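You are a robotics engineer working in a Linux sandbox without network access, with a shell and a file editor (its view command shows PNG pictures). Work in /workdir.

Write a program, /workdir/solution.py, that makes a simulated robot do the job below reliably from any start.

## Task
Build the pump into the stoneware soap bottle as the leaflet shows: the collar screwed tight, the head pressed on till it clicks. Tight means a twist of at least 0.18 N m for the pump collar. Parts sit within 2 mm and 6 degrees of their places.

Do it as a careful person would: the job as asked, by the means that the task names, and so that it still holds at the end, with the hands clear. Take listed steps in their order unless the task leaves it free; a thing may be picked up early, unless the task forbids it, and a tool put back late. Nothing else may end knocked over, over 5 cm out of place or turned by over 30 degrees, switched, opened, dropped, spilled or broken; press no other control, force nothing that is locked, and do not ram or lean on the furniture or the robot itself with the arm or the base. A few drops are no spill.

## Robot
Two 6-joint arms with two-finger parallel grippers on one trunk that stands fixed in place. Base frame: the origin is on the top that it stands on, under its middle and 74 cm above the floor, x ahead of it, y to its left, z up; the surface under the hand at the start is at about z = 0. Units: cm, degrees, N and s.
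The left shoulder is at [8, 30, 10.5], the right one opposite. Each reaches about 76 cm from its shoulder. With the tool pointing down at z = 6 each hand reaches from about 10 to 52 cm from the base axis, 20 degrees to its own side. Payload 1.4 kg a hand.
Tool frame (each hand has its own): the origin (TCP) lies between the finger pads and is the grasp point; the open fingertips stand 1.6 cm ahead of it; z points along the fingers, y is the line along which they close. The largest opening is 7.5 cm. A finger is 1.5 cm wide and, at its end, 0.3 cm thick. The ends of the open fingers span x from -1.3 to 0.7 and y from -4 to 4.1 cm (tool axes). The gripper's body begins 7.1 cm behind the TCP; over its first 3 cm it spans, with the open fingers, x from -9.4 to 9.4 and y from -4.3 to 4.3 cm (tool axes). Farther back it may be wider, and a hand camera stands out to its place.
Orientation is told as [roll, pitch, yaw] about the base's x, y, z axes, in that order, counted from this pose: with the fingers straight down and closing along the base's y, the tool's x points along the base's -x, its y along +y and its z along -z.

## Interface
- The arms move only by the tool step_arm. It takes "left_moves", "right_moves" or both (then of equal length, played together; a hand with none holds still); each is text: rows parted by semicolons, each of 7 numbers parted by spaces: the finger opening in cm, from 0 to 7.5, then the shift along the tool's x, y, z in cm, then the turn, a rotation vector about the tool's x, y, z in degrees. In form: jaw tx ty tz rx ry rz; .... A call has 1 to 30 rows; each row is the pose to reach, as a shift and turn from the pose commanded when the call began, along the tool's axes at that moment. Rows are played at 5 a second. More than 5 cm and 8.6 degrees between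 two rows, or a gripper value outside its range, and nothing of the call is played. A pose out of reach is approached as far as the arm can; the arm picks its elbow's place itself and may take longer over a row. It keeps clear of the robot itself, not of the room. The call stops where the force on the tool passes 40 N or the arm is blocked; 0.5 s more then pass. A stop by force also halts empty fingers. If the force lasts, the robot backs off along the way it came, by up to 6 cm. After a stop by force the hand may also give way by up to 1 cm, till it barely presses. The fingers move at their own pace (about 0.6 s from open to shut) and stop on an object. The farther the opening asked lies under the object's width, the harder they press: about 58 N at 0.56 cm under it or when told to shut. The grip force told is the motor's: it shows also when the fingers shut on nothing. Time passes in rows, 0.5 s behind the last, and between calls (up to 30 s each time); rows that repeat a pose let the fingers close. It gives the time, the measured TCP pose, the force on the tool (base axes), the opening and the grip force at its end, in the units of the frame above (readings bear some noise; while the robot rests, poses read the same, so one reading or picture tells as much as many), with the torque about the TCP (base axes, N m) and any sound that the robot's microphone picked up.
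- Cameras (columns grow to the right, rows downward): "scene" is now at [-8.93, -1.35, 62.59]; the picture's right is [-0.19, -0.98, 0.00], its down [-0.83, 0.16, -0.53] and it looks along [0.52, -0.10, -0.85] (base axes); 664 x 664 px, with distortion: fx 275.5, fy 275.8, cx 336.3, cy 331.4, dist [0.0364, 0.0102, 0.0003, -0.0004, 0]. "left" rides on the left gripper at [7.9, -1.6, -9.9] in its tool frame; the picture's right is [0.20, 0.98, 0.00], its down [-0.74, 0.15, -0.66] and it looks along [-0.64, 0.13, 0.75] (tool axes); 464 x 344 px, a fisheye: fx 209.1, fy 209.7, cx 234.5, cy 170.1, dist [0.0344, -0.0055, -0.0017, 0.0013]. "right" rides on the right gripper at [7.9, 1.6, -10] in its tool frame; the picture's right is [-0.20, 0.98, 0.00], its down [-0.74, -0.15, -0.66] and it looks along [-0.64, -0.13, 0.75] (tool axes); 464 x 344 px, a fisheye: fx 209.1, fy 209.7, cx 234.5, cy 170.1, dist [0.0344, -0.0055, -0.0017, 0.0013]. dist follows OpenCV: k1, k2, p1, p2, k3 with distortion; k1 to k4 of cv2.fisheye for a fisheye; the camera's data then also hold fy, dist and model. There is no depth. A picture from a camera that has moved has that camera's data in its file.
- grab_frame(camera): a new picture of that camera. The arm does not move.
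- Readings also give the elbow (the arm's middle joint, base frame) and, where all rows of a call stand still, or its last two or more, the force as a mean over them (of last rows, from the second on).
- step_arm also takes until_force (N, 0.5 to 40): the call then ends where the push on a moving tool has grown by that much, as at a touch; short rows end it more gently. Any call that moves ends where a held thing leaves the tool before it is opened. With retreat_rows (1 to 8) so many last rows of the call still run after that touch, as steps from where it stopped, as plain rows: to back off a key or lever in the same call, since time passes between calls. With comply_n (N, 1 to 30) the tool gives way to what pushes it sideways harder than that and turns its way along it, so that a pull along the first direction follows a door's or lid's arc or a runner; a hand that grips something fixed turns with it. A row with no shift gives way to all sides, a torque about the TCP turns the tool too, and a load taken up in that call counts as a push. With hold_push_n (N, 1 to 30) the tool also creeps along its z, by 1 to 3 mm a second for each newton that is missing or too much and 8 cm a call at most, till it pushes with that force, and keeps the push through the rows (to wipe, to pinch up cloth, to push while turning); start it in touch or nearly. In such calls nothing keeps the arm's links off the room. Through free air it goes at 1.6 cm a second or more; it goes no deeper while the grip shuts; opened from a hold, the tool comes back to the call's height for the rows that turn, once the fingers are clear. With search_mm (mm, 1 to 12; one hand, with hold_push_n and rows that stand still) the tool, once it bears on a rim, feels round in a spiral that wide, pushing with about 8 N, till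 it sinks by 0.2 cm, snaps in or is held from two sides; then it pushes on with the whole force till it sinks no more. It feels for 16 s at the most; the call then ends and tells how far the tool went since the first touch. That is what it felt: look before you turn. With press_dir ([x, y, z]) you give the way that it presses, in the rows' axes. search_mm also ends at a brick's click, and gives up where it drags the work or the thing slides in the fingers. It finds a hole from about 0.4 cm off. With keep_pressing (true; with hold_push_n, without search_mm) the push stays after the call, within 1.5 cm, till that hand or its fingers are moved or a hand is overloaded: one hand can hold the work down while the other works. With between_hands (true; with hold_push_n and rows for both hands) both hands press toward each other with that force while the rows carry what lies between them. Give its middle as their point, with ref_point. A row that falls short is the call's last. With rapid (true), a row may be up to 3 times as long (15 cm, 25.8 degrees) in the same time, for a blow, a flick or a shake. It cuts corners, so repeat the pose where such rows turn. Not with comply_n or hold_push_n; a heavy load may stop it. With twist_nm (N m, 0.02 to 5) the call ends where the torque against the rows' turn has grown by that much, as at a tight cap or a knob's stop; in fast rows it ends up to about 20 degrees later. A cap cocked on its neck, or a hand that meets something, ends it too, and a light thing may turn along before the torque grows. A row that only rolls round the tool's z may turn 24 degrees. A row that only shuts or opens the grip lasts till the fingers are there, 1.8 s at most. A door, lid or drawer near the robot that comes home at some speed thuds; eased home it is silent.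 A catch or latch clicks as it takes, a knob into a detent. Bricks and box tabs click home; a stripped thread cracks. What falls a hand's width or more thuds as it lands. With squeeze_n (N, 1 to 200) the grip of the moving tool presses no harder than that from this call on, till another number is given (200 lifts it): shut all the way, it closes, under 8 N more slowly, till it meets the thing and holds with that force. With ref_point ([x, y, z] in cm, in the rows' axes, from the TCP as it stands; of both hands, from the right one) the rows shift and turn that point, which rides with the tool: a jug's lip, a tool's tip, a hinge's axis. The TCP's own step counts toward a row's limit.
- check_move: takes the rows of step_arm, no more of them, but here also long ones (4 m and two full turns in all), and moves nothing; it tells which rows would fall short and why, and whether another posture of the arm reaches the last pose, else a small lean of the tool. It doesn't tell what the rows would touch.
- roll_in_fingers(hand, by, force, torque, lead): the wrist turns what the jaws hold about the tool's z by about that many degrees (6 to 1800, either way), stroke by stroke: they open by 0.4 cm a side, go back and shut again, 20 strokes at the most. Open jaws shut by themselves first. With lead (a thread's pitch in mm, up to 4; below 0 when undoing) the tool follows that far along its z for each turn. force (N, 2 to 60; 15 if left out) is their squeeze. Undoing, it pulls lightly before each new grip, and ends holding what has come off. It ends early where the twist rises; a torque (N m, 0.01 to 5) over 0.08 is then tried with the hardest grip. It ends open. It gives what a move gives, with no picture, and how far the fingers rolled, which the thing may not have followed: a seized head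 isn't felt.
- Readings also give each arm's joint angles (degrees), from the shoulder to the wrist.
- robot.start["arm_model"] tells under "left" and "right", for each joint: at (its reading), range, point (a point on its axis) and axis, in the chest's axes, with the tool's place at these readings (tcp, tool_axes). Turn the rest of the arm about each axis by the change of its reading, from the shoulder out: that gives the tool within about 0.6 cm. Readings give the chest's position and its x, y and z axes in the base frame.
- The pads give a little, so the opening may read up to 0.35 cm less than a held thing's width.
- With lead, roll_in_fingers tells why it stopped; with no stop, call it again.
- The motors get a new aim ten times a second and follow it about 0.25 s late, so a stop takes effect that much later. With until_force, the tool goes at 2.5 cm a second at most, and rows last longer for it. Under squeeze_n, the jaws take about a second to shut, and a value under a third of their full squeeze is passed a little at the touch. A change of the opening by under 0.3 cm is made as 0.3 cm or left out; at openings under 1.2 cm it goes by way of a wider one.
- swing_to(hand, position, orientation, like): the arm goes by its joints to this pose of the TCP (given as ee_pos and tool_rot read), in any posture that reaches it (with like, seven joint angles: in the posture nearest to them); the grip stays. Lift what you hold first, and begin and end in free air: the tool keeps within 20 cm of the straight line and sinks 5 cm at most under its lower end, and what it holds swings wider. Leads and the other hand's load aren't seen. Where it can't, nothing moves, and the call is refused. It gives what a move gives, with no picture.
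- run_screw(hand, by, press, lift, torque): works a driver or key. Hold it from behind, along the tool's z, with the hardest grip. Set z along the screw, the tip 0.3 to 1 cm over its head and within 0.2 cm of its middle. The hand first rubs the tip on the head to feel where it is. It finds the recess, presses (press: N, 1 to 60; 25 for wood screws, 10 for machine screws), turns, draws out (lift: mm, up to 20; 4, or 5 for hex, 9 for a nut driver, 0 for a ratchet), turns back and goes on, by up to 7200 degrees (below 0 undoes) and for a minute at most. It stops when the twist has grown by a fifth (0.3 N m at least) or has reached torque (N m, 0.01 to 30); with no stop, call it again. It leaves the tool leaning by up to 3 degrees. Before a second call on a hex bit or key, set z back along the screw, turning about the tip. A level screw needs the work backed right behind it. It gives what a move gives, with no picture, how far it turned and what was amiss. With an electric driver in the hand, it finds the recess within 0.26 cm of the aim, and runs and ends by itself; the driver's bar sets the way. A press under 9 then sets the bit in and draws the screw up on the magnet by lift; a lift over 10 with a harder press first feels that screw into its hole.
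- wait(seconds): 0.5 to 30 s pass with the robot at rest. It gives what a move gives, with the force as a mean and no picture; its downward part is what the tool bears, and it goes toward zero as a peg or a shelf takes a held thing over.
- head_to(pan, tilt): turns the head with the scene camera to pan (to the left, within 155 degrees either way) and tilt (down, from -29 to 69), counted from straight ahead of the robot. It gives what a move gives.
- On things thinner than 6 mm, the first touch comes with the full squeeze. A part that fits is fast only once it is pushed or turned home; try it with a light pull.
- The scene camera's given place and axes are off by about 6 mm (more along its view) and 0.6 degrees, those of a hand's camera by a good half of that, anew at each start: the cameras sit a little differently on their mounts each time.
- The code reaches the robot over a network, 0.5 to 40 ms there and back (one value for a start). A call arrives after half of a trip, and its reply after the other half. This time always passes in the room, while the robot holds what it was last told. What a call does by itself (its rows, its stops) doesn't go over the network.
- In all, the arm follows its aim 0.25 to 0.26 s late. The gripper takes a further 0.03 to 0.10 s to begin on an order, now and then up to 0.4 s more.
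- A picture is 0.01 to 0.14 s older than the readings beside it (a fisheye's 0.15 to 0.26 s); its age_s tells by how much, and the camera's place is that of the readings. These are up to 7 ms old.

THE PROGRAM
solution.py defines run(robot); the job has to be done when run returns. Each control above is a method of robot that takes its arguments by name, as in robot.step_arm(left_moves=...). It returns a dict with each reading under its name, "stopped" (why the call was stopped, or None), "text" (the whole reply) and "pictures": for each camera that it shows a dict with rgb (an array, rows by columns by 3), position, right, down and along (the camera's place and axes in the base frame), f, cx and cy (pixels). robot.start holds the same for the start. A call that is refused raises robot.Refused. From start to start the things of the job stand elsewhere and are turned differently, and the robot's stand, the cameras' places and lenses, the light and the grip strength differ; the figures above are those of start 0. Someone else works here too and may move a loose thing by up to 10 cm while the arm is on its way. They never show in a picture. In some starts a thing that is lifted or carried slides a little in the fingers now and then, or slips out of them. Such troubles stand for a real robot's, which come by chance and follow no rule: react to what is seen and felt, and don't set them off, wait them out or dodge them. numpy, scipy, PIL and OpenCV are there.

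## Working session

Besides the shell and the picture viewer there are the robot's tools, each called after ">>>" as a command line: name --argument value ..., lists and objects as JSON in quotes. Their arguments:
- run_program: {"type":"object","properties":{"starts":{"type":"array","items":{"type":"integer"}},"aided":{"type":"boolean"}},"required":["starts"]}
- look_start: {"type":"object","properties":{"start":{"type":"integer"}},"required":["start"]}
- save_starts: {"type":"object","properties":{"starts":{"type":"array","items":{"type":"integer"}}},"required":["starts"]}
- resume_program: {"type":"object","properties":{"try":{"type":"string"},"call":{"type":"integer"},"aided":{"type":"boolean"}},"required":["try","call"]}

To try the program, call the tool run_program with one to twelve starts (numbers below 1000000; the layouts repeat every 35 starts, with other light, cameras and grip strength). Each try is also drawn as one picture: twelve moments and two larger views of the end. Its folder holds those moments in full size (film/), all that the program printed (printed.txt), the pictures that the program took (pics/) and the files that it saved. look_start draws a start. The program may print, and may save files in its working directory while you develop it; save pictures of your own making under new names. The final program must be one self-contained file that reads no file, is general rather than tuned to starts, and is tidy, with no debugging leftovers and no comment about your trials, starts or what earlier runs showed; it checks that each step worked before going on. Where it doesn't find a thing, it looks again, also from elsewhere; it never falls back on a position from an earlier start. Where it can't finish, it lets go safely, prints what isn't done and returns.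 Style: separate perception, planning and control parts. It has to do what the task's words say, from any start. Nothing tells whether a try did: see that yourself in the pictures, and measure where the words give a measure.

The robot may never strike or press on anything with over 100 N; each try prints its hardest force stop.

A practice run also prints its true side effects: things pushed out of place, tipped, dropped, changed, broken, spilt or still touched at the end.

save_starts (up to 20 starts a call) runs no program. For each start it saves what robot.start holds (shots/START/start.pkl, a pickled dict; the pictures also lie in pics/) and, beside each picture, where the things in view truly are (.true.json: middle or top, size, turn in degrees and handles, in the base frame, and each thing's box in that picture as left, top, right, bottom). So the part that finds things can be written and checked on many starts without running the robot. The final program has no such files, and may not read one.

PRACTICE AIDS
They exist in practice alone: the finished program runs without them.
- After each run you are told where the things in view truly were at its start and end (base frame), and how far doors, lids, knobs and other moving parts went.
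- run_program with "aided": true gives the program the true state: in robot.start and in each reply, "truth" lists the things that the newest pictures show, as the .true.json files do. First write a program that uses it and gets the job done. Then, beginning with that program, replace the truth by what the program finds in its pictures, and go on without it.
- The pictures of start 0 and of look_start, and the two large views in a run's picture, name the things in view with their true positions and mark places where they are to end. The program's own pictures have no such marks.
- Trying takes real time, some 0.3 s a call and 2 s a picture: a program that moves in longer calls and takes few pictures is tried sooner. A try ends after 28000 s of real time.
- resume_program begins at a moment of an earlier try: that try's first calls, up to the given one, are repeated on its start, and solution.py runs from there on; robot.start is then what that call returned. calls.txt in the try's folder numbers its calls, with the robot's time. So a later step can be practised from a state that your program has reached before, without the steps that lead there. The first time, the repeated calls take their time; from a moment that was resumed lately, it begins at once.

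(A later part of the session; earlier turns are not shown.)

```bash
cd /workdir && diff -r tmp/src_v3 src
```

```text
diff -r tmp/src_v3/31_kinds.py src/31_kinds.py
92a93
> LEAFLET_HALF = 21.0  # of its width
diff -r tmp/src_v3/36_finder.py src/36_finder.py
122c122
<     LOW, HIGH, SPACING = np.array([-28.0, -38.0]), np.array([24.0, 38.0]), 0.8
---
>     SPACING = 0.8
125c125
<         self.room, self.picture = room, picture
---
>         self.room, self.picture, self.extent = room, picture, room.extent
133,134c133,134
<     @classmethod
<     def grid(cls, room, spacing, height):
---
>     @staticmethod
>     def grid(room, spacing, height):
136c136
<         axes = [np.arange(low, high, spacing) for low, high in zip(cls.LOW, cls.HIGH)]
---
>         axes = [np.arange(low, high, spacing) for low, high in room.extent.T]
149,150c149,152
<         known = self.picture.sees(points, margin=0.015) & (apply(inverse(room.leaflet), hit)[:, 0] < -pixel)
<         known &= (np.hypot(hit[:, 0], hit[:, 1]) > 7.5) & (hit[:, 0] > 0) & (np.abs(hit[:, 1]) < 48)
---
>         known = self.picture.sees(points, margin=0.015) & (room.inside_sides(hit) > -1)
>         for share in (0, 0.1, 0.2):
>             known &= room.off_leaflet(hit + share * (eye - hit)) > pixel
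>         known &= (np.hypot(hit[:, 0], hit[:, 1]) > 7.5) & (hit[:, 0] > 0)
169c171,172
<         cells = np.clip((places - self.LOW) / self.SPACING, 0, np.array(self.tones.shape[:2]) - 1).round().astype(int)
---
>         cells = np.clip(np.round((places - self.extent[0]) / self.SPACING).astype(int),
>                         0, np.array(self.tones.shape[:2]) - 1)
174a178,183
>     def is_table(self, points):
>         """For each point: 1 where the picture shows the table's colour, -1 where another, 0 where it is hidden."""
>         tones = self.tones_at(points) - (self.usual[1] - self.usual[0]) * self.gain
>         bare = sum(likelihood(tones, colour) for colour in TABLE_COLOURS) > 20
>         return (2 * bare - 1) * self.picture.sees(points, margin=0.03)
> 
214c223
<         if picture.backdrop is None:
---
>         if picture.backdrop is None or picture.backdrop.extent is not self.room.extent:
229a239,253
> 
>     def widen(self, pictures):
>         """Takes in all of the table that these pictures show bare: beside the leaflet and out to both sides.
>         The first picture is the scene camera's."""
>         room, along, out = self.room, np.arange(-45, 45, 0.5), np.arange(42, 72, 0.5)
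>         foot = apply(room.leaflet, np.stack(np.meshgrid([0], along, [1.0, 1.5, 2.0]), -1)[:, 0])
>         paper = -self.backdrop(pictures[0]).is_table(foot).sum(1)
>         middle = along[np.convolve(paper, np.ones(int(2 * LEAFLET_HALF / 0.5)), "same").argmax()]
>         for k, side in enumerate((-1, 1)):
>             points = np.stack(np.meshgrid(np.arange(12, 60, 0.5), side * out, [0]), -1)[:, :, 0]
>             bare = sum(self.backdrop(picture).is_table(points) for picture in pictures) > 0
>             free = np.convolve(bare.mean(1) > 0.6, np.ones(7), "same") > 0  # a lost part is only a short break
>             room.sides[k] = side * max(47, min(out[~free], default=out[-1]) - 3)
>         room.leaflet, room.leaflet_half = room.leaflet @ pose([0, middle, 0]), LEAFLET_HALF + 1.5
>         room.extent = room.FAR
diff -r tmp/src_v3/40_planning.py src/40_planning.py
11a12,13
>     NEAR = np.array([[-28.0, -38.0], [24.0, 38.0]])  # corners, in the board's frame, of where parts are looked for
>     FAR = np.array([[-28.0, -62.0], [42.0, 62.0]])  # and of where they are looked for if they are not there
18c20,21
<         self.leaflet = board.pose @ pose([17.5, 0, 0], rot_y(20))
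---
>         self.leaflet, self.leaflet_half = board.pose @ pose([17.5, 0, 0], rot_y(20)), np.inf
>         self.extent, self.sides = self.NEAR, np.array([-47.0, 47.0])  # other things may stand beyond these y
32a36,44
>     def inside_sides(self, points):
>         """How far points are within the part of the table that is free of other things."""
>         return np.minimum(points[:, 1] - self.sides[0], self.sides[1] - points[:, 1])
> 
>     def off_leaflet(self, points):
>         """How far points are in front of the leaflet or beside it."""
>         local = apply(inverse(self.leaflet), points)
>         return np.maximum(-local[:, 0], np.abs(local[:, 1]) - self.leaflet_half)
> 
36c48
<         gaps = np.minimum(gaps, -apply(inverse(self.leaflet), centres)[:, 0])
---
>         gaps = np.minimum(gaps, self.off_leaflet(centres))
38c50
<         gaps = np.minimum(gaps, np.maximum(47 - np.abs(centres[:, 1]), centres[:, 2] - 28))
---
>         gaps = np.minimum(gaps, np.maximum(self.inside_sides(centres), centres[:, 2] - 28))
diff -r tmp/src_v3/42_survey.py src/42_survey.py
3,4c3,7
< def survey_postures(planner, hand, count):
<     """Postures from which a hand's camera shows its side of the table from several directions."""
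---
> INNER_STRIP, OUTER_STRIP = ((-22, 18), (-8, 29)), ((-18, 38), (27, 58))  # along the board's depth, and outwards
> 
> 
> def survey_postures(planner, hand, strip, count):
>     """Postures from which a hand's camera shows a strip on its side of the table from several directions."""
6c9
<     grid = np.stack(np.meshgrid(np.arange(-22, 18, 3.0), SIDE[hand] * np.arange(-8, 29, 3.0), [1.5]), -1)
---
>     grid = np.stack(np.meshgrid(np.arange(*strip[0], 3.0), SIDE[hand] * np.arange(*strip[1], 3.0), [1.5]), -1)
diff -r tmp/src_v3/60_work.py src/60_work.py
99c99
<             if self.planner.clearance(other.hand, goal) < 2:
---
>             if self.planner.clearance(other.hand, goal) < (1 if arm.held else 2):
358c358
<         """Carries the held part to the bottle and into its opening, while the other hand watches."""
---
>         """Carries the held part straight to the bottle, then into its opening while the other hand watches."""
360a361,362
>         self.park(self.other(arm))
>         self.travel(arm, self.posture(arm, self.goal(arm, step, high + 1.5, spin)))
diff -r tmp/src_v3/70_job.py src/70_job.py
58,60c58,60
<     def survey(self, arm):
<         """Pictures of a hand's side of the table from several directions."""
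<         pictures = [self.eyes.look(arm.hand) for q in survey_postures(self.worker.planner, arm.hand, 3)
---
>     def survey(self, arm, strip=INNER_STRIP):
>         """Pictures of a strip on a hand's side of the table from several directions."""
>         pictures = [self.eyes.look(arm.hand) for q in survey_postures(self.worker.planner, arm.hand, strip, 3)
100a101,115
>     def search_newcomers(self, kind, scene, pictures):
>         """Looks closely wherever the scene picture shows something new, and adds those pictures to the others.
>         Tells whether the part was found."""
>         for place in self.finder.newcomers(kind, scene, self.overview):
>             pictures += filter(None, [self.worker.close_up(place + kind.radius * CIRCLE / 2, 2 * kind.radius)])
>             if self.finder.find(kind, pictures, 0.35 if kind in (BALL, SPRING) else 0.5, place):
>                 return True
>         return False
> 
>     def search_outskirts(self, kind, scene, pictures):
>         """Looks for a part that has rolled far, under the parked arms or past the leaflet; tells whether it has."""
>         outer = [picture for arm in self.arms.values() for picture in self.survey(arm, OUTER_STRIP)]
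>         self.finder.widen([scene, *outer])
>         return self.finder.find(kind, pictures + outer, 0.42) or self.search_newcomers(kind, scene, pictures + outer)
> 
102,103c117,118
<         """Looks for a part wherever something has turned up, then all over the table with the scene camera
<         and with each hand's, and last in the bottle or on its peg."""
---
>         """Looks for a part wherever something has turned up, then round the board with the scene camera
>         and with each hand's, then further out, and last in the bottle or on its peg."""
107,111c122
<         for place in self.finder.newcomers(kind, scene, self.overview):
<             pictures += filter(None, [self.worker.close_up(place + kind.radius * CIRCLE / 2, 2 * kind.radius)])
<             if self.finder.find(kind, pictures, 0.35 if kind in (BALL, SPRING) else 0.5, place):
<                 return
<         if kind is GASKET and self.search_peg():
---
>         if self.search_newcomers(kind, scene, pictures) or kind is GASKET and self.search_peg():
116a128,129
>         if self.search_outskirts(kind, scene, pictures):
>             return
```

```bash
cd /workdir && sed -n 184,330p src/36_finder.py
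```

```text
    def evidence(self, points, kind):
        """For each point: 1 where the picture has a kind's colour, -1 where it shows bare board or table, else 0."""
        tones, table = self.tones_at(points), (self.usual[1] - self.usual[0]) * self.gain
        on_board, on_table, known, places = self.behind(points, kind)
        lights = self.light(places, 2 + kind.radius * (0.6 if kind is BOTTLE else 0.25))
        bare = sum(there * (likelihood(tones - usual - light, lit) + 0.1 * likelihood(tones - usual, lit)
                            + 0.2 * likelihood(tones - usual - light / 2, shaded))
                   for there, usual, light, (lit, shaded)
                   in zip((~on_table, ~on_board), (0, table), lights, (BOARD_COLOURS, TABLE_COLOURS)))
        brink = 20 * likelihood(tones, BRINK_COLOUR) * ~(on_board | on_table)
        light = np.where(on_table[:, None], lights[1], lights[0])
        own = (likelihood(tones, LOOKS[kind].colour) + likelihood(tones - light, LOOKS[kind].colour)) / 2
        against = 0.5 if kind is SPRING else 1
        votes = (own / against - bare * against - 0.15) / (own / against + bare + brink + 0.5)
        return (known * votes).astype(np.float32)


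Match = namedtuple("Match", "score fit pose")


def repeats(kind, turns):
    """For each way to lie, how many of those before it are much the same."""
    alike = turns[:, :, 2] @ turns[:, :, 2].T
    if kind is HEAD:
        alike = np.minimum(alike, turns[:, :, 0] @ turns[:, :, 0].T)
    return np.tril((np.abs(alike) if kind is SPRING else alike) > 0.93, -1).sum(1)


class Finder:
    """Finds out where the loose things are and how they lie."""

    def __init__(self, eyes):
        self.eyes, self.room = eyes, eyes.room
        self.skins = {kind: skin(kind, looks.cell * 1.15) for kind, looks in LOOKS.items()}
        self.latest = {}
        self.letdowns = []  # places where the thing now wanted was not got
        self.random = np.random.default_rng(0)

    def backdrop(self, picture):
        if picture.backdrop is None or picture.backdrop.extent is not self.room.extent:
            fallback = self.latest.get(picture.camera, self.latest.get("scene"))
            picture.backdrop = self.latest[picture.camera] = Backdrop(self.room, picture, fallback)
        return picture.backdrop

    def find_leaflet(self, picture):
        """The line where the leaflet stands on the table, behind the board."""
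        x, y = np.meshgrid(np.arange(15.5, 30, 0.15), np.arange(-16, 16.1, 1.0))
        points = apply(self.room.board.pose, np.stack([x, y, 0 * x], -1))
        tones = self.backdrop(picture).tones_at(points)
        paper = np.sign(likelihood(tones, GREY) - likelihood(tones - TABLE_TONE, TABLE_COLOURS[0]))
        paper *= picture.sees(points)
        lines = [(foot, turn, x - foot + y * np.tan(turn * RAD))
                 for foot in np.arange(16.5, 27, 0.15) for turn in np.arange(-12, 12.1, 1.0)]
        foot, turn, _ = max(lines, key=lambda line: (paper * np.sign(line[2]) * (np.abs(line[2]) < 1.2)).sum())
        self.room.leaflet = self.room.board.pose @ pose([foot - 0.4, 0, 0], rot_z(turn) @ rot_y(20))

    def widen(self, pictures):
        """Takes in all of the table that these pictures show bare: beside the leaflet and out to both sides.
        The first picture is the scene camera's."""
        room, along, out = self.room, np.arange(-45, 45, 0.5), np.arange(42, 72, 0.5)
        foot = apply(room.leaflet, np.stack(np.meshgrid([0], along, [1.0, 1.5, 2.0]), -1)[:, 0])
        paper = -self.backdrop(pictures[0]).is_table(foot).sum(1)
        middle = along[np.convolve(paper, np.ones(int(2 * LEAFLET_HALF / 0.5)), "same").argmax()]
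        for k, side in enumerate((-1, 1)):
            points = np.stack(np.meshgrid(np.arange(12, 60, 0.5), side * out, [0]), -1)[:, :, 0]
            bare = sum(self.backdrop(picture).is_table(points) for picture in pictures) > 0
            free = np.convolve(bare.mean(1) > 0.6, np.ones(7), "same") > 0  # a lost part is only a short break
            room.sides[k] = side * max(47, min(out[~free], default=out[-1]) - 3)
        room.leaflet, room.leaflet_half = room.leaflet @ pose([0, middle, 0]), LEAFLET_HALF + 1.5
        room.extent = room.FAR

    def _resting(self, kind, turns, places):
        """A thing so turned, with its centre over these places, lowered on to what is under it:
        its skins, its origins, and by how far its weight misses its support."""
        centre = self.skins[kind].mean(0)
        points = (self.skins[kind] - centre) @ turns.transpose(0, 2, 1).astype(np.float32)
        points[..., :2] += places[:, None].astype(np.float32)
        gaps = points[..., 2] - self.room.floor(points).astype(np.float32)
        lift = 0.25 * LOOKS[kind].cell - gaps.min(1)
        points[..., 2] += lift[:, None]
        ways = CIRCLE[::3, :2].astype(np.float32)
        aloft = np.maximum(gaps + lift[:, None] - 0.15, 0)[..., None]
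        props = (points - points.mean(1, keepdims=True))[..., :2] @ ways.T - 5 * aloft
        return points, np.column_stack([places, lift]) - turns @ centre, np.maximum(-props.max(1).min(1), 0)

    def matches(self, kind, place, pictures):
        """The ways in which a thing could lie near a place, by how well they fill its colour in the pictures."""
        middle = np.r_[place[:2], self.room.floor(place) + (5 if kind is BOTTLE else 1)]
        windows = [Window(self.backdrop(picture), kind, middle) for picture in pictures]
        tilts, seeds = LOOKS[kind].tilts, []
        for tilt, yaw, spin in itertools.product(tilts, range(0, 360, 30), (90, 270)):
            lying = 0 < tilt < 180
            if kind is HEAD and (lying or spin == 90) or spin == 90 and (lying or yaw < 60):
                seeds.append((0, rot_z(yaw) @ rot_y(tilt) @ rot_z(spin), middle[:2]))
        for scatter, keep in zip((1, 0.8, 0.7, 0.6, 0.5, 0.35, 0.25, 0.15, 0.1), (36, 24, 16, 12, 9, 7, 5, 5, 5)):
            noise = self.random.normal(size=(len(seeds), max(16, 150 // len(seeds)), 5)) * scatter
            noise *= self.random.uniform(size=noise.shape) < 0.7
            noise[:, 0] = 0
            twists = noise[..., :3].reshape(-1, 3) * [1, 1, 1.3] * (len(tilts) > 1) * min(14, 35 / kind.radius)
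            _, turns, places = (np.repeat(column, noise.shape[1], 0) for column in zip(*seeds))
            turns = Rotation.from_rotvec(twists, degrees=True).as_matrix() @ turns
            places = places + noise[..., 3:].reshape(-1, 2) * (0.5 + kind.radius / 8)
            points, origins, toppling = self._resting(kind, turns, places)
            scores = sum(window.scores(points, origins, turns) for window in windows)
            unlikely = 0.25 * np.tanh(2 * toppling) + (kind is GASKET) * (turns[:, 2, 2] < 0.75)
            scores = (scores - np.abs(scores) * unlikely).reshape(noise.shape[:2])
            best = scores.argmax(1) + np.arange(len(seeds)) * noise.shape[1]
            best = best[np.argsort(-scores.max(1))]
            best = best[np.argsort(repeats(kind, turns[best]), kind="stable")][:keep]
            seeds = [(scores.flat[i], turns[i], places[i]) for i in best]
        return [Match(scores.flat[i], self._fit(windows, points[i]), pose(origins[i], turns[i])) for i in best]

    @staticmethod
    def _fit(windows, points):
        found, wrong, whole = sum(window.overlap(points) for window in windows)
        return found / (found + wrong + 0.15 * whole)

    def _credit(self, points):
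        """Less than 1 near places that have been a letdown."""
        return 0.75 ** sum(np.linalg.norm((points - place)[..., :2], axis=-1) < 1.8 for place in self.letdowns)

    def _places(self, kind, pictures, near):
        """The likeliest places for a thing, anywhere or near one point, each with the pictures that show it best."""
        spacing = 0.8 if kind is BOTTLE else 0.35
        points = Backdrop.grid(self.room, spacing, {BOTTLE: 4.5, GASKET: 0.2}.get(kind, 0.8))
        total, weights = np.zeros((2, *points.shape[:2]))
        shares = []
        for picture in pictures:
            evidence = self.backdrop(picture).evidence(points.reshape(-1, 3), kind).reshape(total.shape)
            sharp = picture.focal[0] * picture.eye[2] / ((points - picture.eye) ** 2).sum(-1)
            total += evidence * sharp
            weights += np.abs(evidence) * sharp
            shares.append(cv2.blur(np.abs(evidence) * sharp, (7, 7)))
        mean = np.maximum(total / (weights + 1.5), 0).astype(np.float32)
        mean = cv2.GaussianBlur(mean, (0, 0), min(kind.radius / 2.2, 2.2 if kind is BOTTLE else 1.5) / spacing)
        if near is None:
            mean *= self._credit(points)
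        else:
            mean *= np.linalg.norm((points - near)[..., :2], axis=-1) < kind.radius + 0.8
        for _ in range(3 if near is None else 1):
            peak = np.unravel_index(mean.argmax(), mean.shape)
            if mean[peak] < 0.03:
                return
            best = np.argsort([-share[peak] for share in shares])[:3]
            yield points[peak], [pictures[i] for i in best if shares[i][peak] > 0.5]
            mean[np.linalg.norm((points - points[peak])[..., :2], axis=-1) < max(2, kind.radius)] = 0
```

```bash
cd /workdir && cat src/70_job.py
```

```text
# ======================================================================================
# THE JOB: the leaflet's steps in their order, each checked and tried again if it failed
# ======================================================================================


class Job:
    ATTEMPTS = 15
    HEAD_TURNS = [(0, 58), (15, 50), (-15, 50), (0, 66)]

    def __init__(self, robot):
        self.link = Link(robot)
        self.arms, self.eyes = self.link.arms, Eyes(self.link)
        self.room = self.finder = self.worker = None
        self.overview = None  # a picture of the table before any part was taken
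        self.to_do = [step.name for step in STEPS]
        self.released = {}  # the parts that have been let go over the bottle, each with its arm

    def _scene_pictures(self):
        """The first picture of the scene camera, then new ones with the head turned."""
        yield self.link.robot.start["pictures"]["scene"]
        for pan, tilt in self.HEAD_TURNS:
            self.link.call("head_to", pan=pan, tilt=tilt)
            yield self.link.call("grab_frame", camera="scene")["pictures"]["scene"]

    def get_bearings(self):
        """Finds the board, the leaflet and the bottle."""
        for data in self._scene_pictures():
            picture = Picture(data)
            picture.screens = [arm.standing for arm in self.arms.values()]
            board = self.eyes.find_board(picture)
            if board:
                self.room = self.eyes.room = Room(board)
                self.finder, picture = Finder(self.eyes), self.eyes.develop("scene", data)
                self.finder.find_leaflet(picture)
                if self.finder.find_bottle(picture):
                    self.worker = Screwer(self.link, self.eyes, self.finder)
                    return
        raise Trouble("the board with the bottle is not to be seen")

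    def _insist(self, move, *arguments):
        """Tries a move again if the bottle was moved meanwhile; tells whether it was made."""
        for _ in range(2):
            try:
                move(*arguments)
                return True
            except Slipped:
                raise
            except Trouble as trouble:
                print(trouble)
        return False

    def park(self):
        for arm in self.arms.values():
            self._insist(self.worker.park, arm)

    def survey(self, arm, strip=INNER_STRIP):
        """Pictures of a strip on a hand's side of the table from several directions."""
        pictures = [self.eyes.look(arm.hand) for q in survey_postures(self.worker.planner, arm.hand, strip, 3)
                    if self._insist(self.worker.travel, arm, q)]
        self._insist(self.worker.park, arm)
        return pictures

    def take_stock(self, pictures):
        """Finds the parts in these pictures. The gasket and the ball are first taken to be on their pegs."""
        things = self.room.things
        for name in self.to_do:
            things.pop(name, None)
        for kind in PEG_SEATS:
            self.room.expect_on_peg(kind)
        for kind in LOOKS:
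            if kind.name not in things:
                self.finder.find(kind, pictures)

    def prepare(self):
        """Learns how the arms differ from their readings, and where the parts are."""
        for hand, arm in self.arms.items():
            self.eyes.learn_fingers(self.eyes.develop(hand, self.link.robot.start["pictures"][hand]))
            arm.recount()
        self.park()
        for hand, arm in self.arms.items():
            self.eyes.learn_fingers(self.eyes.look(hand))
            arm.fingers(1.4)
            self.eyes.learn_fingers(self.eyes.look(hand))
        self.take_stock([self.eyes.look("scene")])
        pictures = [picture for arm in self.arms.values() for picture in self.survey(arm)]
        self.overview = self.eyes.look("scene")
        self.take_stock([self.overview, *pictures])

    def search_peg(self):
        """Looks at the gasket's peg from two sides; tells whether the gasket is there."""
        ring, pictures = self.room.peg_seat(GASKET) + 1.5 * CIRCLE, []
        for _ in range(2):
            pictures += filter(None, [self.worker.close_up(ring + UP / 2, GASKET.radius, earlier=pictures)])
        at = self.finder.gasket_at_peg(pictures)
        if at is not None:
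            self.room.things["gasket"] = Thing(GASKET, at)
        return at is not None

    def search_newcomers(self, kind, scene, pictures):
        """Looks closely wherever the scene picture shows something new, and adds those pictures to the others.
        Tells whether the part was found."""
        for place in self.finder.newcomers(kind, scene, self.overview):
            pictures += filter(None, [self.worker.close_up(place + kind.radius * CIRCLE / 2, 2 * kind.radius)])
            if self.finder.find(kind, pictures, 0.35 if kind in (BALL, SPRING) else 0.5, place):
                return True
        return False

    def search_outskirts(self, kind, scene, pictures):
        """Looks for a part that has rolled far, under the parked arms or past the leaflet; tells whether it has."""
        outer = [picture for arm in self.arms.values() for picture in self.survey(arm, OUTER_STRIP)]
        self.finder.widen([scene, *outer])
        return self.finder.find(kind, pictures + outer, 0.42) or self.search_newcomers(kind, scene, pictures + outer)

    def search(self, step, pictures):
        """Looks for a part wherever something has turned up, then round the board with the scene camera
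        and with each hand's, then further out, and last in the bottle or on its peg."""
        self.park()
        kind, scene = step.kind, self.eyes.look("scene")
        pictures = [scene, *pictures]
        if self.search_newcomers(kind, scene, pictures) or kind is GASKET and self.search_peg():
            return
        for arm, least in zip((None, *self.arms.values()), (0.52, 0.48, 0.33)):
            pictures += self.survey(arm) if arm else []
            if self.finder.find(kind, pictures, least):
                return
        if self.search_outskirts(kind, scene, pictures):
            return
        self.finder.letdowns.clear()
        if step.name in self.released:
            self.room.things[step.name], arm = self.released[step.name]
            self.check(step, arm)
        elif step.kind in PEG_SEATS:
            self.room.expect_on_peg(step.kind)
        else:
            raise Lost(f"the {step.name} is not to be found")

    def holding(self):
        return next((arm for arm in self.arms.values() if arm.held), None)

    def check(self, step, arm):
        """Makes sure that a part which was let go over the bottle sits in its place."""
        part, bottle = self.room.things[step.name], self.room.things["bottle"]
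        self.released[step.name] = part, arm
        part.ride(bottle)
        seat = pose(UP * step.seat, rot_between(part.seat[:3, 2], UP) @ part.seat[:3, :3])
        part.home, part.seat, part.play = seat, seat, spread([0.05, 0.05, 0.04], [0.3, 0.3, 0])
        self.room.built.append(step.name)
        try:
            if step.kind in (BALL, SPRING):
                self.worker.look_inside(arm, step)
            else:
                self.worker.look_at_seat(arm, step)
        except Trouble:
            self.room.built.remove(step.name)
            raise

    def free_hands(self):
        for arm in sorted(self.arms.values(), key=lambda arm: arm is self.room.steadied):
            arm.relax()
            if arm.held and self.worker.on_stem(arm.held):
                arm.release()
            if arm.held is None and arm.jaw < 0.5:
                arm.fingers(arm.gap + 1.2, 200, 4)
            self.worker.withdraw(arm)
        self.room.steadied = None

    def recover(self, step, trouble):
        """Gets the hands clear after a trouble, and forgets what has turned out wrong."""
        self.free_hands()
        part, letdowns = self.room.things.get(step.name), self.finder.letdowns
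        if isinstance(trouble, BottleLost):
            self.park()
            self.finder.bottle_has_moved()
        elif part is None or self.holding() or step.name in self.room.built:
            return
        elif isinstance(trouble, Slipped):
            if self.worker.off_centre(part, step) < 1.2:
                self.check(step, trouble.arm)
            else:
                del self.room.things[step.name]
        elif isinstance(trouble, (Lost, Missed)):
            letdowns.append(apply(part.pose, part.kind.middle))
            if isinstance(trouble, Lost) or len(letdowns) > 1:
                del self.room.things[step.name]

    def go_back(self):
        """Puts down what is held, so that the step before can be taken anew."""
        self.to_do.insert(0, self.room.built.pop())
        del self.room.things[self.to_do[0]]
        self.worker.set_down(self.holding())

    def build(self, step):
        trouble, disproofs = None, []
        self.finder.letdowns, self.link.crowdings = [], 0
        for _ in range(self.ATTEMPTS):
            try:
                if trouble:
                    self.recover(step, trouble)
                if step.name not in self.room.things:
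                    self.search(step, disproofs)
                if step.name not in self.room.built:
                    self.check(step, self.worker.put_in(step, self.holding()))
                if step.kind is COLLAR:
                    self.worker.screw(step)
                self.to_do.remove(step.name)
                return
            except Undone as error:
                print(error)
                return self.go_back()
            except (Trouble, LookupError, ValueError) as error:  # a fit or a plan may also come to nothing
                print(error)
                trouble = error
                disproofs = disproofs[-2:] + error.pictures if isinstance(error, Lost) else []
        raise Trouble(f"the {step.name} could not be fitted")

    def clear_away(self):
        """Puts down what is still held and takes the hands away."""
        try:
            self.free_hands()
            if self.holding():
                self._insist(self.worker.set_down, self.holding())
        except Slipped as trouble:
            print(trouble)
        self.park()

    def run(self):
        try:
            self.get_bearings()
            self.prepare()
            for _ in range(2 * len(STEPS)):
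                if self.to_do:
                    self.build(STEPS[-len(self.to_do)])
        except Exception as trouble:  # whatever has gone wrong, the hands are still to be cleared
            print(trouble)
        if self.worker:
            self.clear_away()
        print("Not done: " + ", ".join(self.to_do) if self.to_do else "The pump is built.")


def run(robot):
    Job(robot).run()
```

```bash
cd /workdir && sed -n 1,420p src/60_work.py
```

```text
# ======================================================================================
# CONTROL 2: getting about, taking parts and putting them in
# ======================================================================================


def note(*words):
    pass


class Mover:
    """Takes the hands from place to place."""

    def __init__(self, link, eyes, finder):
        self.link, self.arms, self.eyes, self.finder = link, link.arms, eyes, finder
        self.room, self.things = eyes.room, eyes.room.things
        self.planner = Planner(self.room, self.arms)
        self.watcher = None

    def other(self, arm):
        return self.arms[OTHER[arm.hand]]

    def posture(self, arm, tool, margin=-2):
        q = self.planner.joints(arm.hand, tool, margin)
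        if q is None:
            raise Trouble(f"the {arm.hand} arm does not reach")
        return q

    def _drive(self, arm, goal, need):
        """Follows a route with this much room, if there is one; tells whether the arm arrived."""
        if not self.room.steadied and self.finder.bottle_has_moved():
            raise Trouble("the bottle has been moved")
        if not arm.counted:
            arm.recount()
        route = self.planner.route(arm.hand, goal, need) if self.planner.clearance(arm.hand, goal) > 0.3 else None
        return bool(route) and arm.follow(route, pace=2.8 if arm.held else 3.5, hold=2)

    def travel(self, arm, goal):
        for need in (2.0, 2.0, 1.2, 0.6):
            if self._drive(arm, goal, need):
                return
            note("no way", arm.hand, need, self.planner.clearance(arm.hand, goal), self.planner.clearance(arm.hand, arm.angles))
            if not self.room.steadied:
                self.park(self.other(arm))
        raise Trouble(f"the {arm.hand} arm finds no way")

    def park(self, arm):
        rest = self.planner.rest(arm.hand)
        if arm is self.watcher:
            self.watcher = None
        return np.abs(arm.angles - rest).max() < 3 or self._drive(arm, rest, 2.0) or self._drive(arm, rest, 0.8)

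    def make_room(self, arm, tools, gap):
        """Parks the other arm if it is near any of these poses."""
        figures = [arm.figure(self.posture(arm, tool), gap) for tool in tools]
        if min(spheres_apart(figure.spheres, self.other(arm).standing.spheres) for figure in figures) < 6:
            self.park(self.other(arm))

    def withdraw(self, arm):
        """Takes a hand straight out of a tight place: upwards, or backwards where that is roomier."""
        def roominess(way):
            postures = [self.planner.joints(arm.hand, shifted(arm.tool, way * far), -2) for far in (0.7, 1.5, 3)]
            return sum(-9 if q is None else min(1, self.planner.clearance(arm.hand, q)) for q in postures)

        for _ in range(5):
            if self.planner.clearance(arm.hand, arm.angles) > 1.2:
                return
            way = UP if arm.held else max((UP, -arm.tool[:3, 2]), key=roominess)
            if not arm.line(shifted(arm.tool, way * 3)):
                return

    def look_at(self, arm, points, distances, elevations, skip=(), earlier=()):
        """A picture that has some points in plain view, from another side than the earlier ones; or None."""
        target, screens = points.mean(0), [self.other(arm).standing, *self.room.obstacles(skip)]

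        def cost(spot):
            q, eye = spot
            turn = min([60] + [angle_between(eye - target, picture.eye - target) for picture in earlier])
            return sweep(q - arm.angles) - 200 * self.planner.view(arm.hand, q, points, screens).mean() - 1.5 * turn

        spots = self.planner.lookouts(arm.hand, target, distances, elevations, 2.0, 16)
        if not spots:
            return None
        self.travel(arm, min(spots, key=cost)[0])
        return self.eyes.look(arm.hand)

    def post(self, arm, target, tall, tools, push):
        """Sends the other hand to where its camera sees the target from the side while arm takes these poses.
        It also keeps clear of where that arm is aimed when it pushes down with so many newtons."""
        other, self.watcher = self.other(arm), None
        postures = [self.posture(arm, tool) for tool in tools]
        figures = [arm.figure(q + arm.effort(q, PUSH * push)) for q in postures[1:] if push]
        figures += [arm.figure(q) for q in postures]
        goal = self.planner.post(other.hand, target, tall, figures, min(8, 3 + self.link.crowdings))
        if goal is None:
            self.park(other)
        else:
            if self.planner.clearance(other.hand, goal) < (1 if arm.held else 2):
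                self.park(arm)
            self.travel(other, goal)
            other.relax()
            self.watcher = other

    def pictures(self, arm):
        self.link.call("wait", seconds=0.5)
        return [self.eyes.look(each.hand) for each in (self.watcher, arm) if each]


class Handler(Mover):
    """Takes parts, passes them from hand to hand and sets them down."""

    GRIP_GAUGE = np.diag(1 / np.array([0.1, 0.1, 0.09, 2, 2, 2]))

    def __init__(self, link, eyes, finder):
        super().__init__(link, eyes, finder)
        self.grasps = Grasps(self.planner)

    def shut_on(self, arm, name, pinch, squeeze=None):
        if pinch.width < 0.6:  # something so thin would be met with the full squeeze
            arm.fingers(pinch.width, 200, 6)
        arm.fingers(pinch.jaw, squeeze or pinch.squeeze, 8)
        if abs(arm.gap - pinch.width) > min(0.45, 0.8 * pinch.width):
            arm.fingers(pinch.width + 1.3, 200)
            raise Missed(f"the fingers did not get hold of the {name}")

    def close_up(self, points, radius, skip=(), earlier=()):
        """A picture of something of about this radius, by the nearer hand; or None."""
        arm, near = self.arms["left" if points[:, 1].mean() > 0 else "right"], 10.5 + 0.7 * radius
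        self.park(self.other(arm))
        return (self.look_at(arm, points, (near, near + 4), (35, 75), skip, earlier)
                or self.look_at(arm, points, (near + 4, near + 14), (30, 90), skip, earlier))

    def examine(self, thing):
        """Looks at a loose part from close by till it is clear how it lies; gives the pictures."""
        points, pictures = apply(thing.pose, thing.kind.shell), []
        for _ in range(4):
            picture = self.close_up(points, thing.kind.radius, [thing], pictures)
            if picture is None:
                break
            pictures.append(picture)
            if self.confirm(thing, pictures):
                break
        return pictures

    def confirm(self, thing, pictures):
        sure = self.finder.confirm(thing, pictures)
        if sure is None:
            raise Lost(f"the {thing.kind.name} is not where it was seen", pictures)
        return sure

    def approach(self, step):
        """Brings an open hand over a part; gives the way to take it, and a last picture of it."""
        thing = self.things[step.name]
        way = self.grasps.way(step, thing)
        if way is None:
            raise Lost(f"no hand can get at the {step.name}")
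        note("way", step, way)
        arm = self.arms[way.hand]
        self.make_room(arm, [thing.pose @ way.hold], way.opening)
        arm.fingers(way.opening, 200)
        self.travel(arm, self.posture(arm, shifted(thing.pose @ way.hold, UP * way.rise)))
        for _ in range(3):
            picture = self.eyes.look(arm.hand)
            if not self.finder.refine(thing, picture):
                raise Lost(f"the {step.name} is not where it was seen", [picture])
            hover = shifted(thing.pose @ way.hold, UP * way.rise)
            if np.linalg.norm(arm.miss(hover, PAD)[:2]) < 0.45:
                break
            arm.line(hover)
        return way, picture

    def grip(self, step):
        """Shuts a hand on a part where it lies; gives that arm and its way."""
        thing = self.things[step.name]
        self.link.sounds.clear()
        pictures = self.examine(thing)
        way, picture = self.approach(step)
        if is_doubtful(thing):
            self.confirm(thing, [*pictures, picture])
            way, _ = self.approach(step)
        arm, tool = self.arms[way.hand], thing.pose @ way.hold
        arm.line(shifted(tool, UP * 0.35))
        if arm.miss(tool, PAD)[2] < -1.4:
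            arm.line(shifted(tool, UP * way.rise))
            raise Trouble(f"the fingers are held up on their way to the {step.name}")
        arm.settle(tool, PAD, self.GRIP_GAUGE)
        if way.pinch.shallow and not self.finder.is_perched(thing):
            arm.dip(0.4)
            arm.relax()
        note("before grip", step, arm, tool)
        self.shut_on(arm, step.name, way.pinch)
        note("gripped", step, arm, tool)
        arm.hold(thing, way.pinch)
        return arm, way

    def take(self, step):
        arm, way = self.grip(step)
        thing, lying = arm.held, arm.held.pose
        arm.line(shifted(arm.tool, UP * (way.rise + 1)))
        self.withdraw(arm)
        if arm.feels_empty:
            self.eyes.sight(arm, [self.eyes.look(arm.hand)], True)
            if thing.support < 0.4:
                arm.release().pose = lying
                arm.fingers(way.opening, 200)
                raise Missed(f"the {step.name} has not come up with the fingers")
        return arm

    def sight(self, arm, unsure=False):
        self.eyes.sight(arm, self.pictures(arm), unsure)
        if unsure and arm.feels_empty and arm.held.support < 0.3:
            raise Slipped(arm)

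    def hand_over(self, giver, step):
        """Passes the held part to the other hand, which grips it from its other end."""
        taker, thing, self.watcher = self.other(giver), giver.held, None
        self.sight(giver, True)
        plan = self.grasps.handover(step, giver.hand, giver.pinch, inverse(thing.seat))
        if plan is None:
            self.set_down(giver)
            raise Trouble(f"the {step.name} can't be passed to the other hand")
        note("handover", plan.cost, plan.place[:3, 3])
        self.make_room(giver, [plan.place @ inverse(thing.seat)], giver.gap)
        self.travel(giver, self.posture(giver, plan.place @ inverse(thing.seat)))
        taker.fingers(plan.pinch.width + 1.2, 200)
        self.travel(taker, self.posture(taker, backed(thing.pose @ plan.hold, 4)))
        if np.linalg.norm(thing.position - plan.place[:3, 3]) > 4:
            raise Trouble("the hands have not come together")
        self.watcher = taker
        for distance in (2.2, 0, 0):
            self.sight(giver, distance > 0)
            if distance and is_doubtful(thing):
                self.park(taker)
                self.set_down(giver)
                raise Trouble(f"it is not clear how the {step.name} is held")
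            tool = backed(thing.pose @ plan.hold, distance)
            if np.linalg.norm(difference(tool, taker.tool)[:3]) > 0.6:
                taker.line(tool)
            taker.settle(tool, PAD, self.GRIP_GAUGE / (1 + distance / 2))
        note("before grip", step, taker, tool)
        self.shut_on(taker, step.name, plan.pinch)
        note("gripped", step, taker, tool)
        taker.hold(giver.release(), plan.pinch)
        giver.fingers(giver.pinch.width + 0.9, rows=4)
        giver.line(backed(giver.tool, 4))
        self.watcher = giver
        self.sight(taker, True)
        return taker

    def set_down(self, arm):
        """Puts the held part on a free spot of the board."""
        tool = self.grasps.setting_down(arm.hand, arm.held)
        if tool is None:
            raise Trouble(f"there is no place to put the {arm.held.kind.name}")
        self.make_room(arm, [tool], arm.gap)
        self.travel(arm, self.posture(arm, shifted(tool, UP * 3)))
        arm.line(shifted(tool, UP * 0.3))
        arm.dip(0.45)
        arm.release()
        arm.relax()
        arm.fingers(arm.pinch.width + 1, rows=4)
        arm.line(shifted(arm.tool, UP * 4))

    def ready(self, arm, step):
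        """The hand that holds the part well for putting it in, after handovers if need be."""
        for _ in range(3):
            if arm.pinch in step.pinches and self.grasps.fitting(arm.hand, step, inverse(arm.held.seat))[0] < np.inf:
                return arm
            arm = self.hand_over(arm, step)
        self.set_down(arm)
        raise Trouble(f"the {step.name} is held too awkwardly")


class Fitter(Handler):
    """Puts held parts into the bottle."""

    def mouth(self, step):
        guide = self.things[step.guide]
        return apply(guide.pose, UP * guide.kind.shell[:, 2].max())

    def height(self, thing):
        return apply(inverse(self.things["bottle"].pose), thing.position)[2]

    def off_centre(self, thing, step):
        return np.linalg.norm((thing.position - self.mouth(step))[:2])

    def goal(self, arm, step, height, spin=None):
        """The tool's pose that has the held part in line with its guide, at this height."""
        bottle, mouth = self.things["bottle"], self.mouth(step)
        turn = rot_between(arm.held.axis, bottle.axis) @ arm.held.pose[:3, :3] if spin is None else rot_z(spin)
        place = mouth + bottle.axis * (height - (mouth - bottle.position) @ bottle.axis)
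        return pose(place, turn) @ inverse(arm.held.seat)

    def sight_over_bottle(self, arm, unsure=False):
        self.sight(arm, unsure)
        bottle = self.things["bottle"]
        if bottle.points > 60 and bottle.support < 0.2:
            raise BottleLost("the bottle is not where it was")

    def line_up(self, arm, step, gate, hover=0.0, aim=(0, 0, 0), unsure=False):
        """Brings the held part into a gate. With hover, a dip by that much will centre it."""
        height, centre, tolerance = gate
        for attempt in range(7):
            self.sight_over_bottle(arm, unsure and not attempt)
            point = apply(arm.held.seat, UP * centre)
            arc = arm.rates(apply(arm.tool, point))[:, 1]
            goal = shifted(self.goal(arm, step, height), arc[:3] * hover / arc[2] + aim)
            gauge = arm.gauge(tolerance, 0.25 if hover else max(0.13, 1.5 * tolerance), 1.5 if hover else 2.0)
            note("gate", step, arm, goal, -arm.miss(goal, point)[:3])
            if excess(gauge @ arm.miss(goal, point)).max() < 1 + attempt / 10:
                return
            self.posture(arm, goal, 0)
            arm.settle(goal, point, gauge / 0.9, 6)
        if np.linalg.norm(arm.miss(goal, point)[:3]) > 0.3 + tolerance:
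            raise Trouble(f"the {step.name} can't be lined up with the bottle")

    def enter(self, arm, step):
        """Dips the part into a tight opening. Where it rests on the rim instead, it is lifted and aimed anew.
        The spring tips in the fingers then, which can't be seen well, so it is soon put down to be taken afresh."""
        rim, (depth, lift, attempts) = step.rim[0], (0.8, 1.3, 4) if step.kind is SPRING else (0.55, HOVER, 6)
        arm.line(self.goal(arm, step, rim + HOVER + 0.1))
        for attempt in range(attempts):
            aim = rot_z(137.5 * attempt)[:, 0] * 0.06 * np.sqrt(max(0, attempt - 1))
            self.line_up(arm, step, step.rim, HOVER, aim)
            arm.dip(self.height(arm.held) - rim + depth)
            if step.kind is HEAD:
                arm.press(PUSH * 8)
            self.sight_over_bottle(arm)
            note("dipped", step, arm, self.height(arm.held) - rim)
            if self.height(arm.held) < rim - depth + 0.3 and self.off_centre(arm.held, step) < 0.5:
                return
            if step.kind is HEAD:
                arm.relax()
            arm.dip(self.height(arm.held) - rim - lift)
        if step.kind is SPRING:
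            self.withdraw(arm)
            self.set_down(arm)
        raise Trouble(f"the {step.name} does not go in")

    def centre_gasket(self, arm, step):
        """Draws a gasket that lies off the middle of the neck there with the barrel's tube, which stays
        clear of the neck itself."""
        gasket, gate = self.things["gasket"], (6.2, 4.4, 0.07)
        for _ in range(2):
            off = (gasket.position - self.mouth(step)) * [1, 1, 0]
            if np.linalg.norm(off) < 0.22:
                return
            for share in (0, 0.4):
                arm.line(shifted(self.goal(arm, step, gate[0]), -share * unit(off)))
            self.line_up(arm, step, gate, aim=-0.65 * unit(off))
            arm.line(self.goal(arm, step, gate[0]))
            gasket.pose = shifted(gasket.pose, 0.15 * unit(off) - off)
            gasket.home = gasket.seat
            self.eyes.measure_built(gasket, self.pictures(arm), 0.05, 1, 0.2)

    def bring(self, arm, step):
        """Carries the held part straight to the bottle, then into its opening while the other hand watches."""
        _, spin = self.grasps.fitting(arm.hand, step, inverse(arm.held.seat))
        high = step.gates[0][0]
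        self.park(self.other(arm))
        self.travel(arm, self.posture(arm, self.goal(arm, step, high + 1.5, spin)))
        self.post(arm, self.mouth(step), 2 * step.kind.radius,
                  [self.goal(arm, step, z, spin) for z in (high + 2, step.release, (high + step.release) / 2)],
                  25 * (step.kind is HEAD))
        if self.watcher and not self.eyes.measure_bottle(self.eyes.look(self.watcher.hand)):
            raise BottleLost("the bottle is not where it was")
        self.travel(arm, self.posture(arm, self.goal(arm, step, high + 1.5, spin)))
        self.sight_over_bottle(arm, True)
        last = self.things[self.room.built[-1]]
        if last.kind in (GASKET, PISTON) and last.points > 60 and last.support < 0.2:
            raise Undone(f"the {last.kind.name} is no longer in its place")
        if step.kind is not BALL and angle_between(arm.held.axis, UP) > 15:
            raise Trouble(f"the {step.name} has tipped in the fingers")
        for height in (high, step.release + 0.7):
            self.posture(arm, self.goal(arm, step, height), 1)
        for gate in step.gates:
            if step.kind is BARREL and gate is step.gates[1]:
                self.centre_gasket(arm, step)
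            if not arm.line(self.goal(arm, step, gate[0] + 0.1)):
                raise Trouble(f"the {step.name} can't be brought over the bottle")
            self.line_up(arm, step, gate)
        if step.rim:
            self.enter(arm, step)

    def on_stem(self, thing):
        """Whether this is the head and has begun to go on. If it were lifted then, the bottle would come along."""
        step = STEPS[-1]
        return (thing.kind is HEAD and self.off_centre(thing, step) < 0.35
                and self.height(thing) < step.rim[0] - 0.2 and angle_between(thing.axis, UP) < 12)

    def press_home(self, arm, step):
        """Presses harder and harder till the part clicks."""
        arm.fingers(0, 45)
        for _ in range(12):
            if {"snap", "click"} & set(self.link.sounds) or self.height(arm.held) < step.seat - 0.4:
                break
            if not arm.press(PUSH * 3.5):
                break
            note("pressed", arm.force, self.height(arm.held))
        arm.relax()
        arm.relax()

    def let_go(self, arm):
        arm.release()
        arm.fingers(arm.pinch.width + 1, 200, 4)
        arm.line(shifted(arm.tool, UP * 3.5))

    def put_in(self, step, arm):
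        """Puts a part in and lets go of it; arm holds it already, or is None. Gives the arm that did it."""
        if self.on_stem(self.things[step.name]):
            arm, _ = self.grip(step)
        else:
            arm = self.ready(arm or self.take(step), step)
            self.bring(arm, step)
        if step.kind is HEAD:
            self.press_home(arm, step)
        elif self.height(arm.held) > step.release + 0.25:
            arm.dip(self.height(arm.held) - step.release)
        self.let_go(arm)
```

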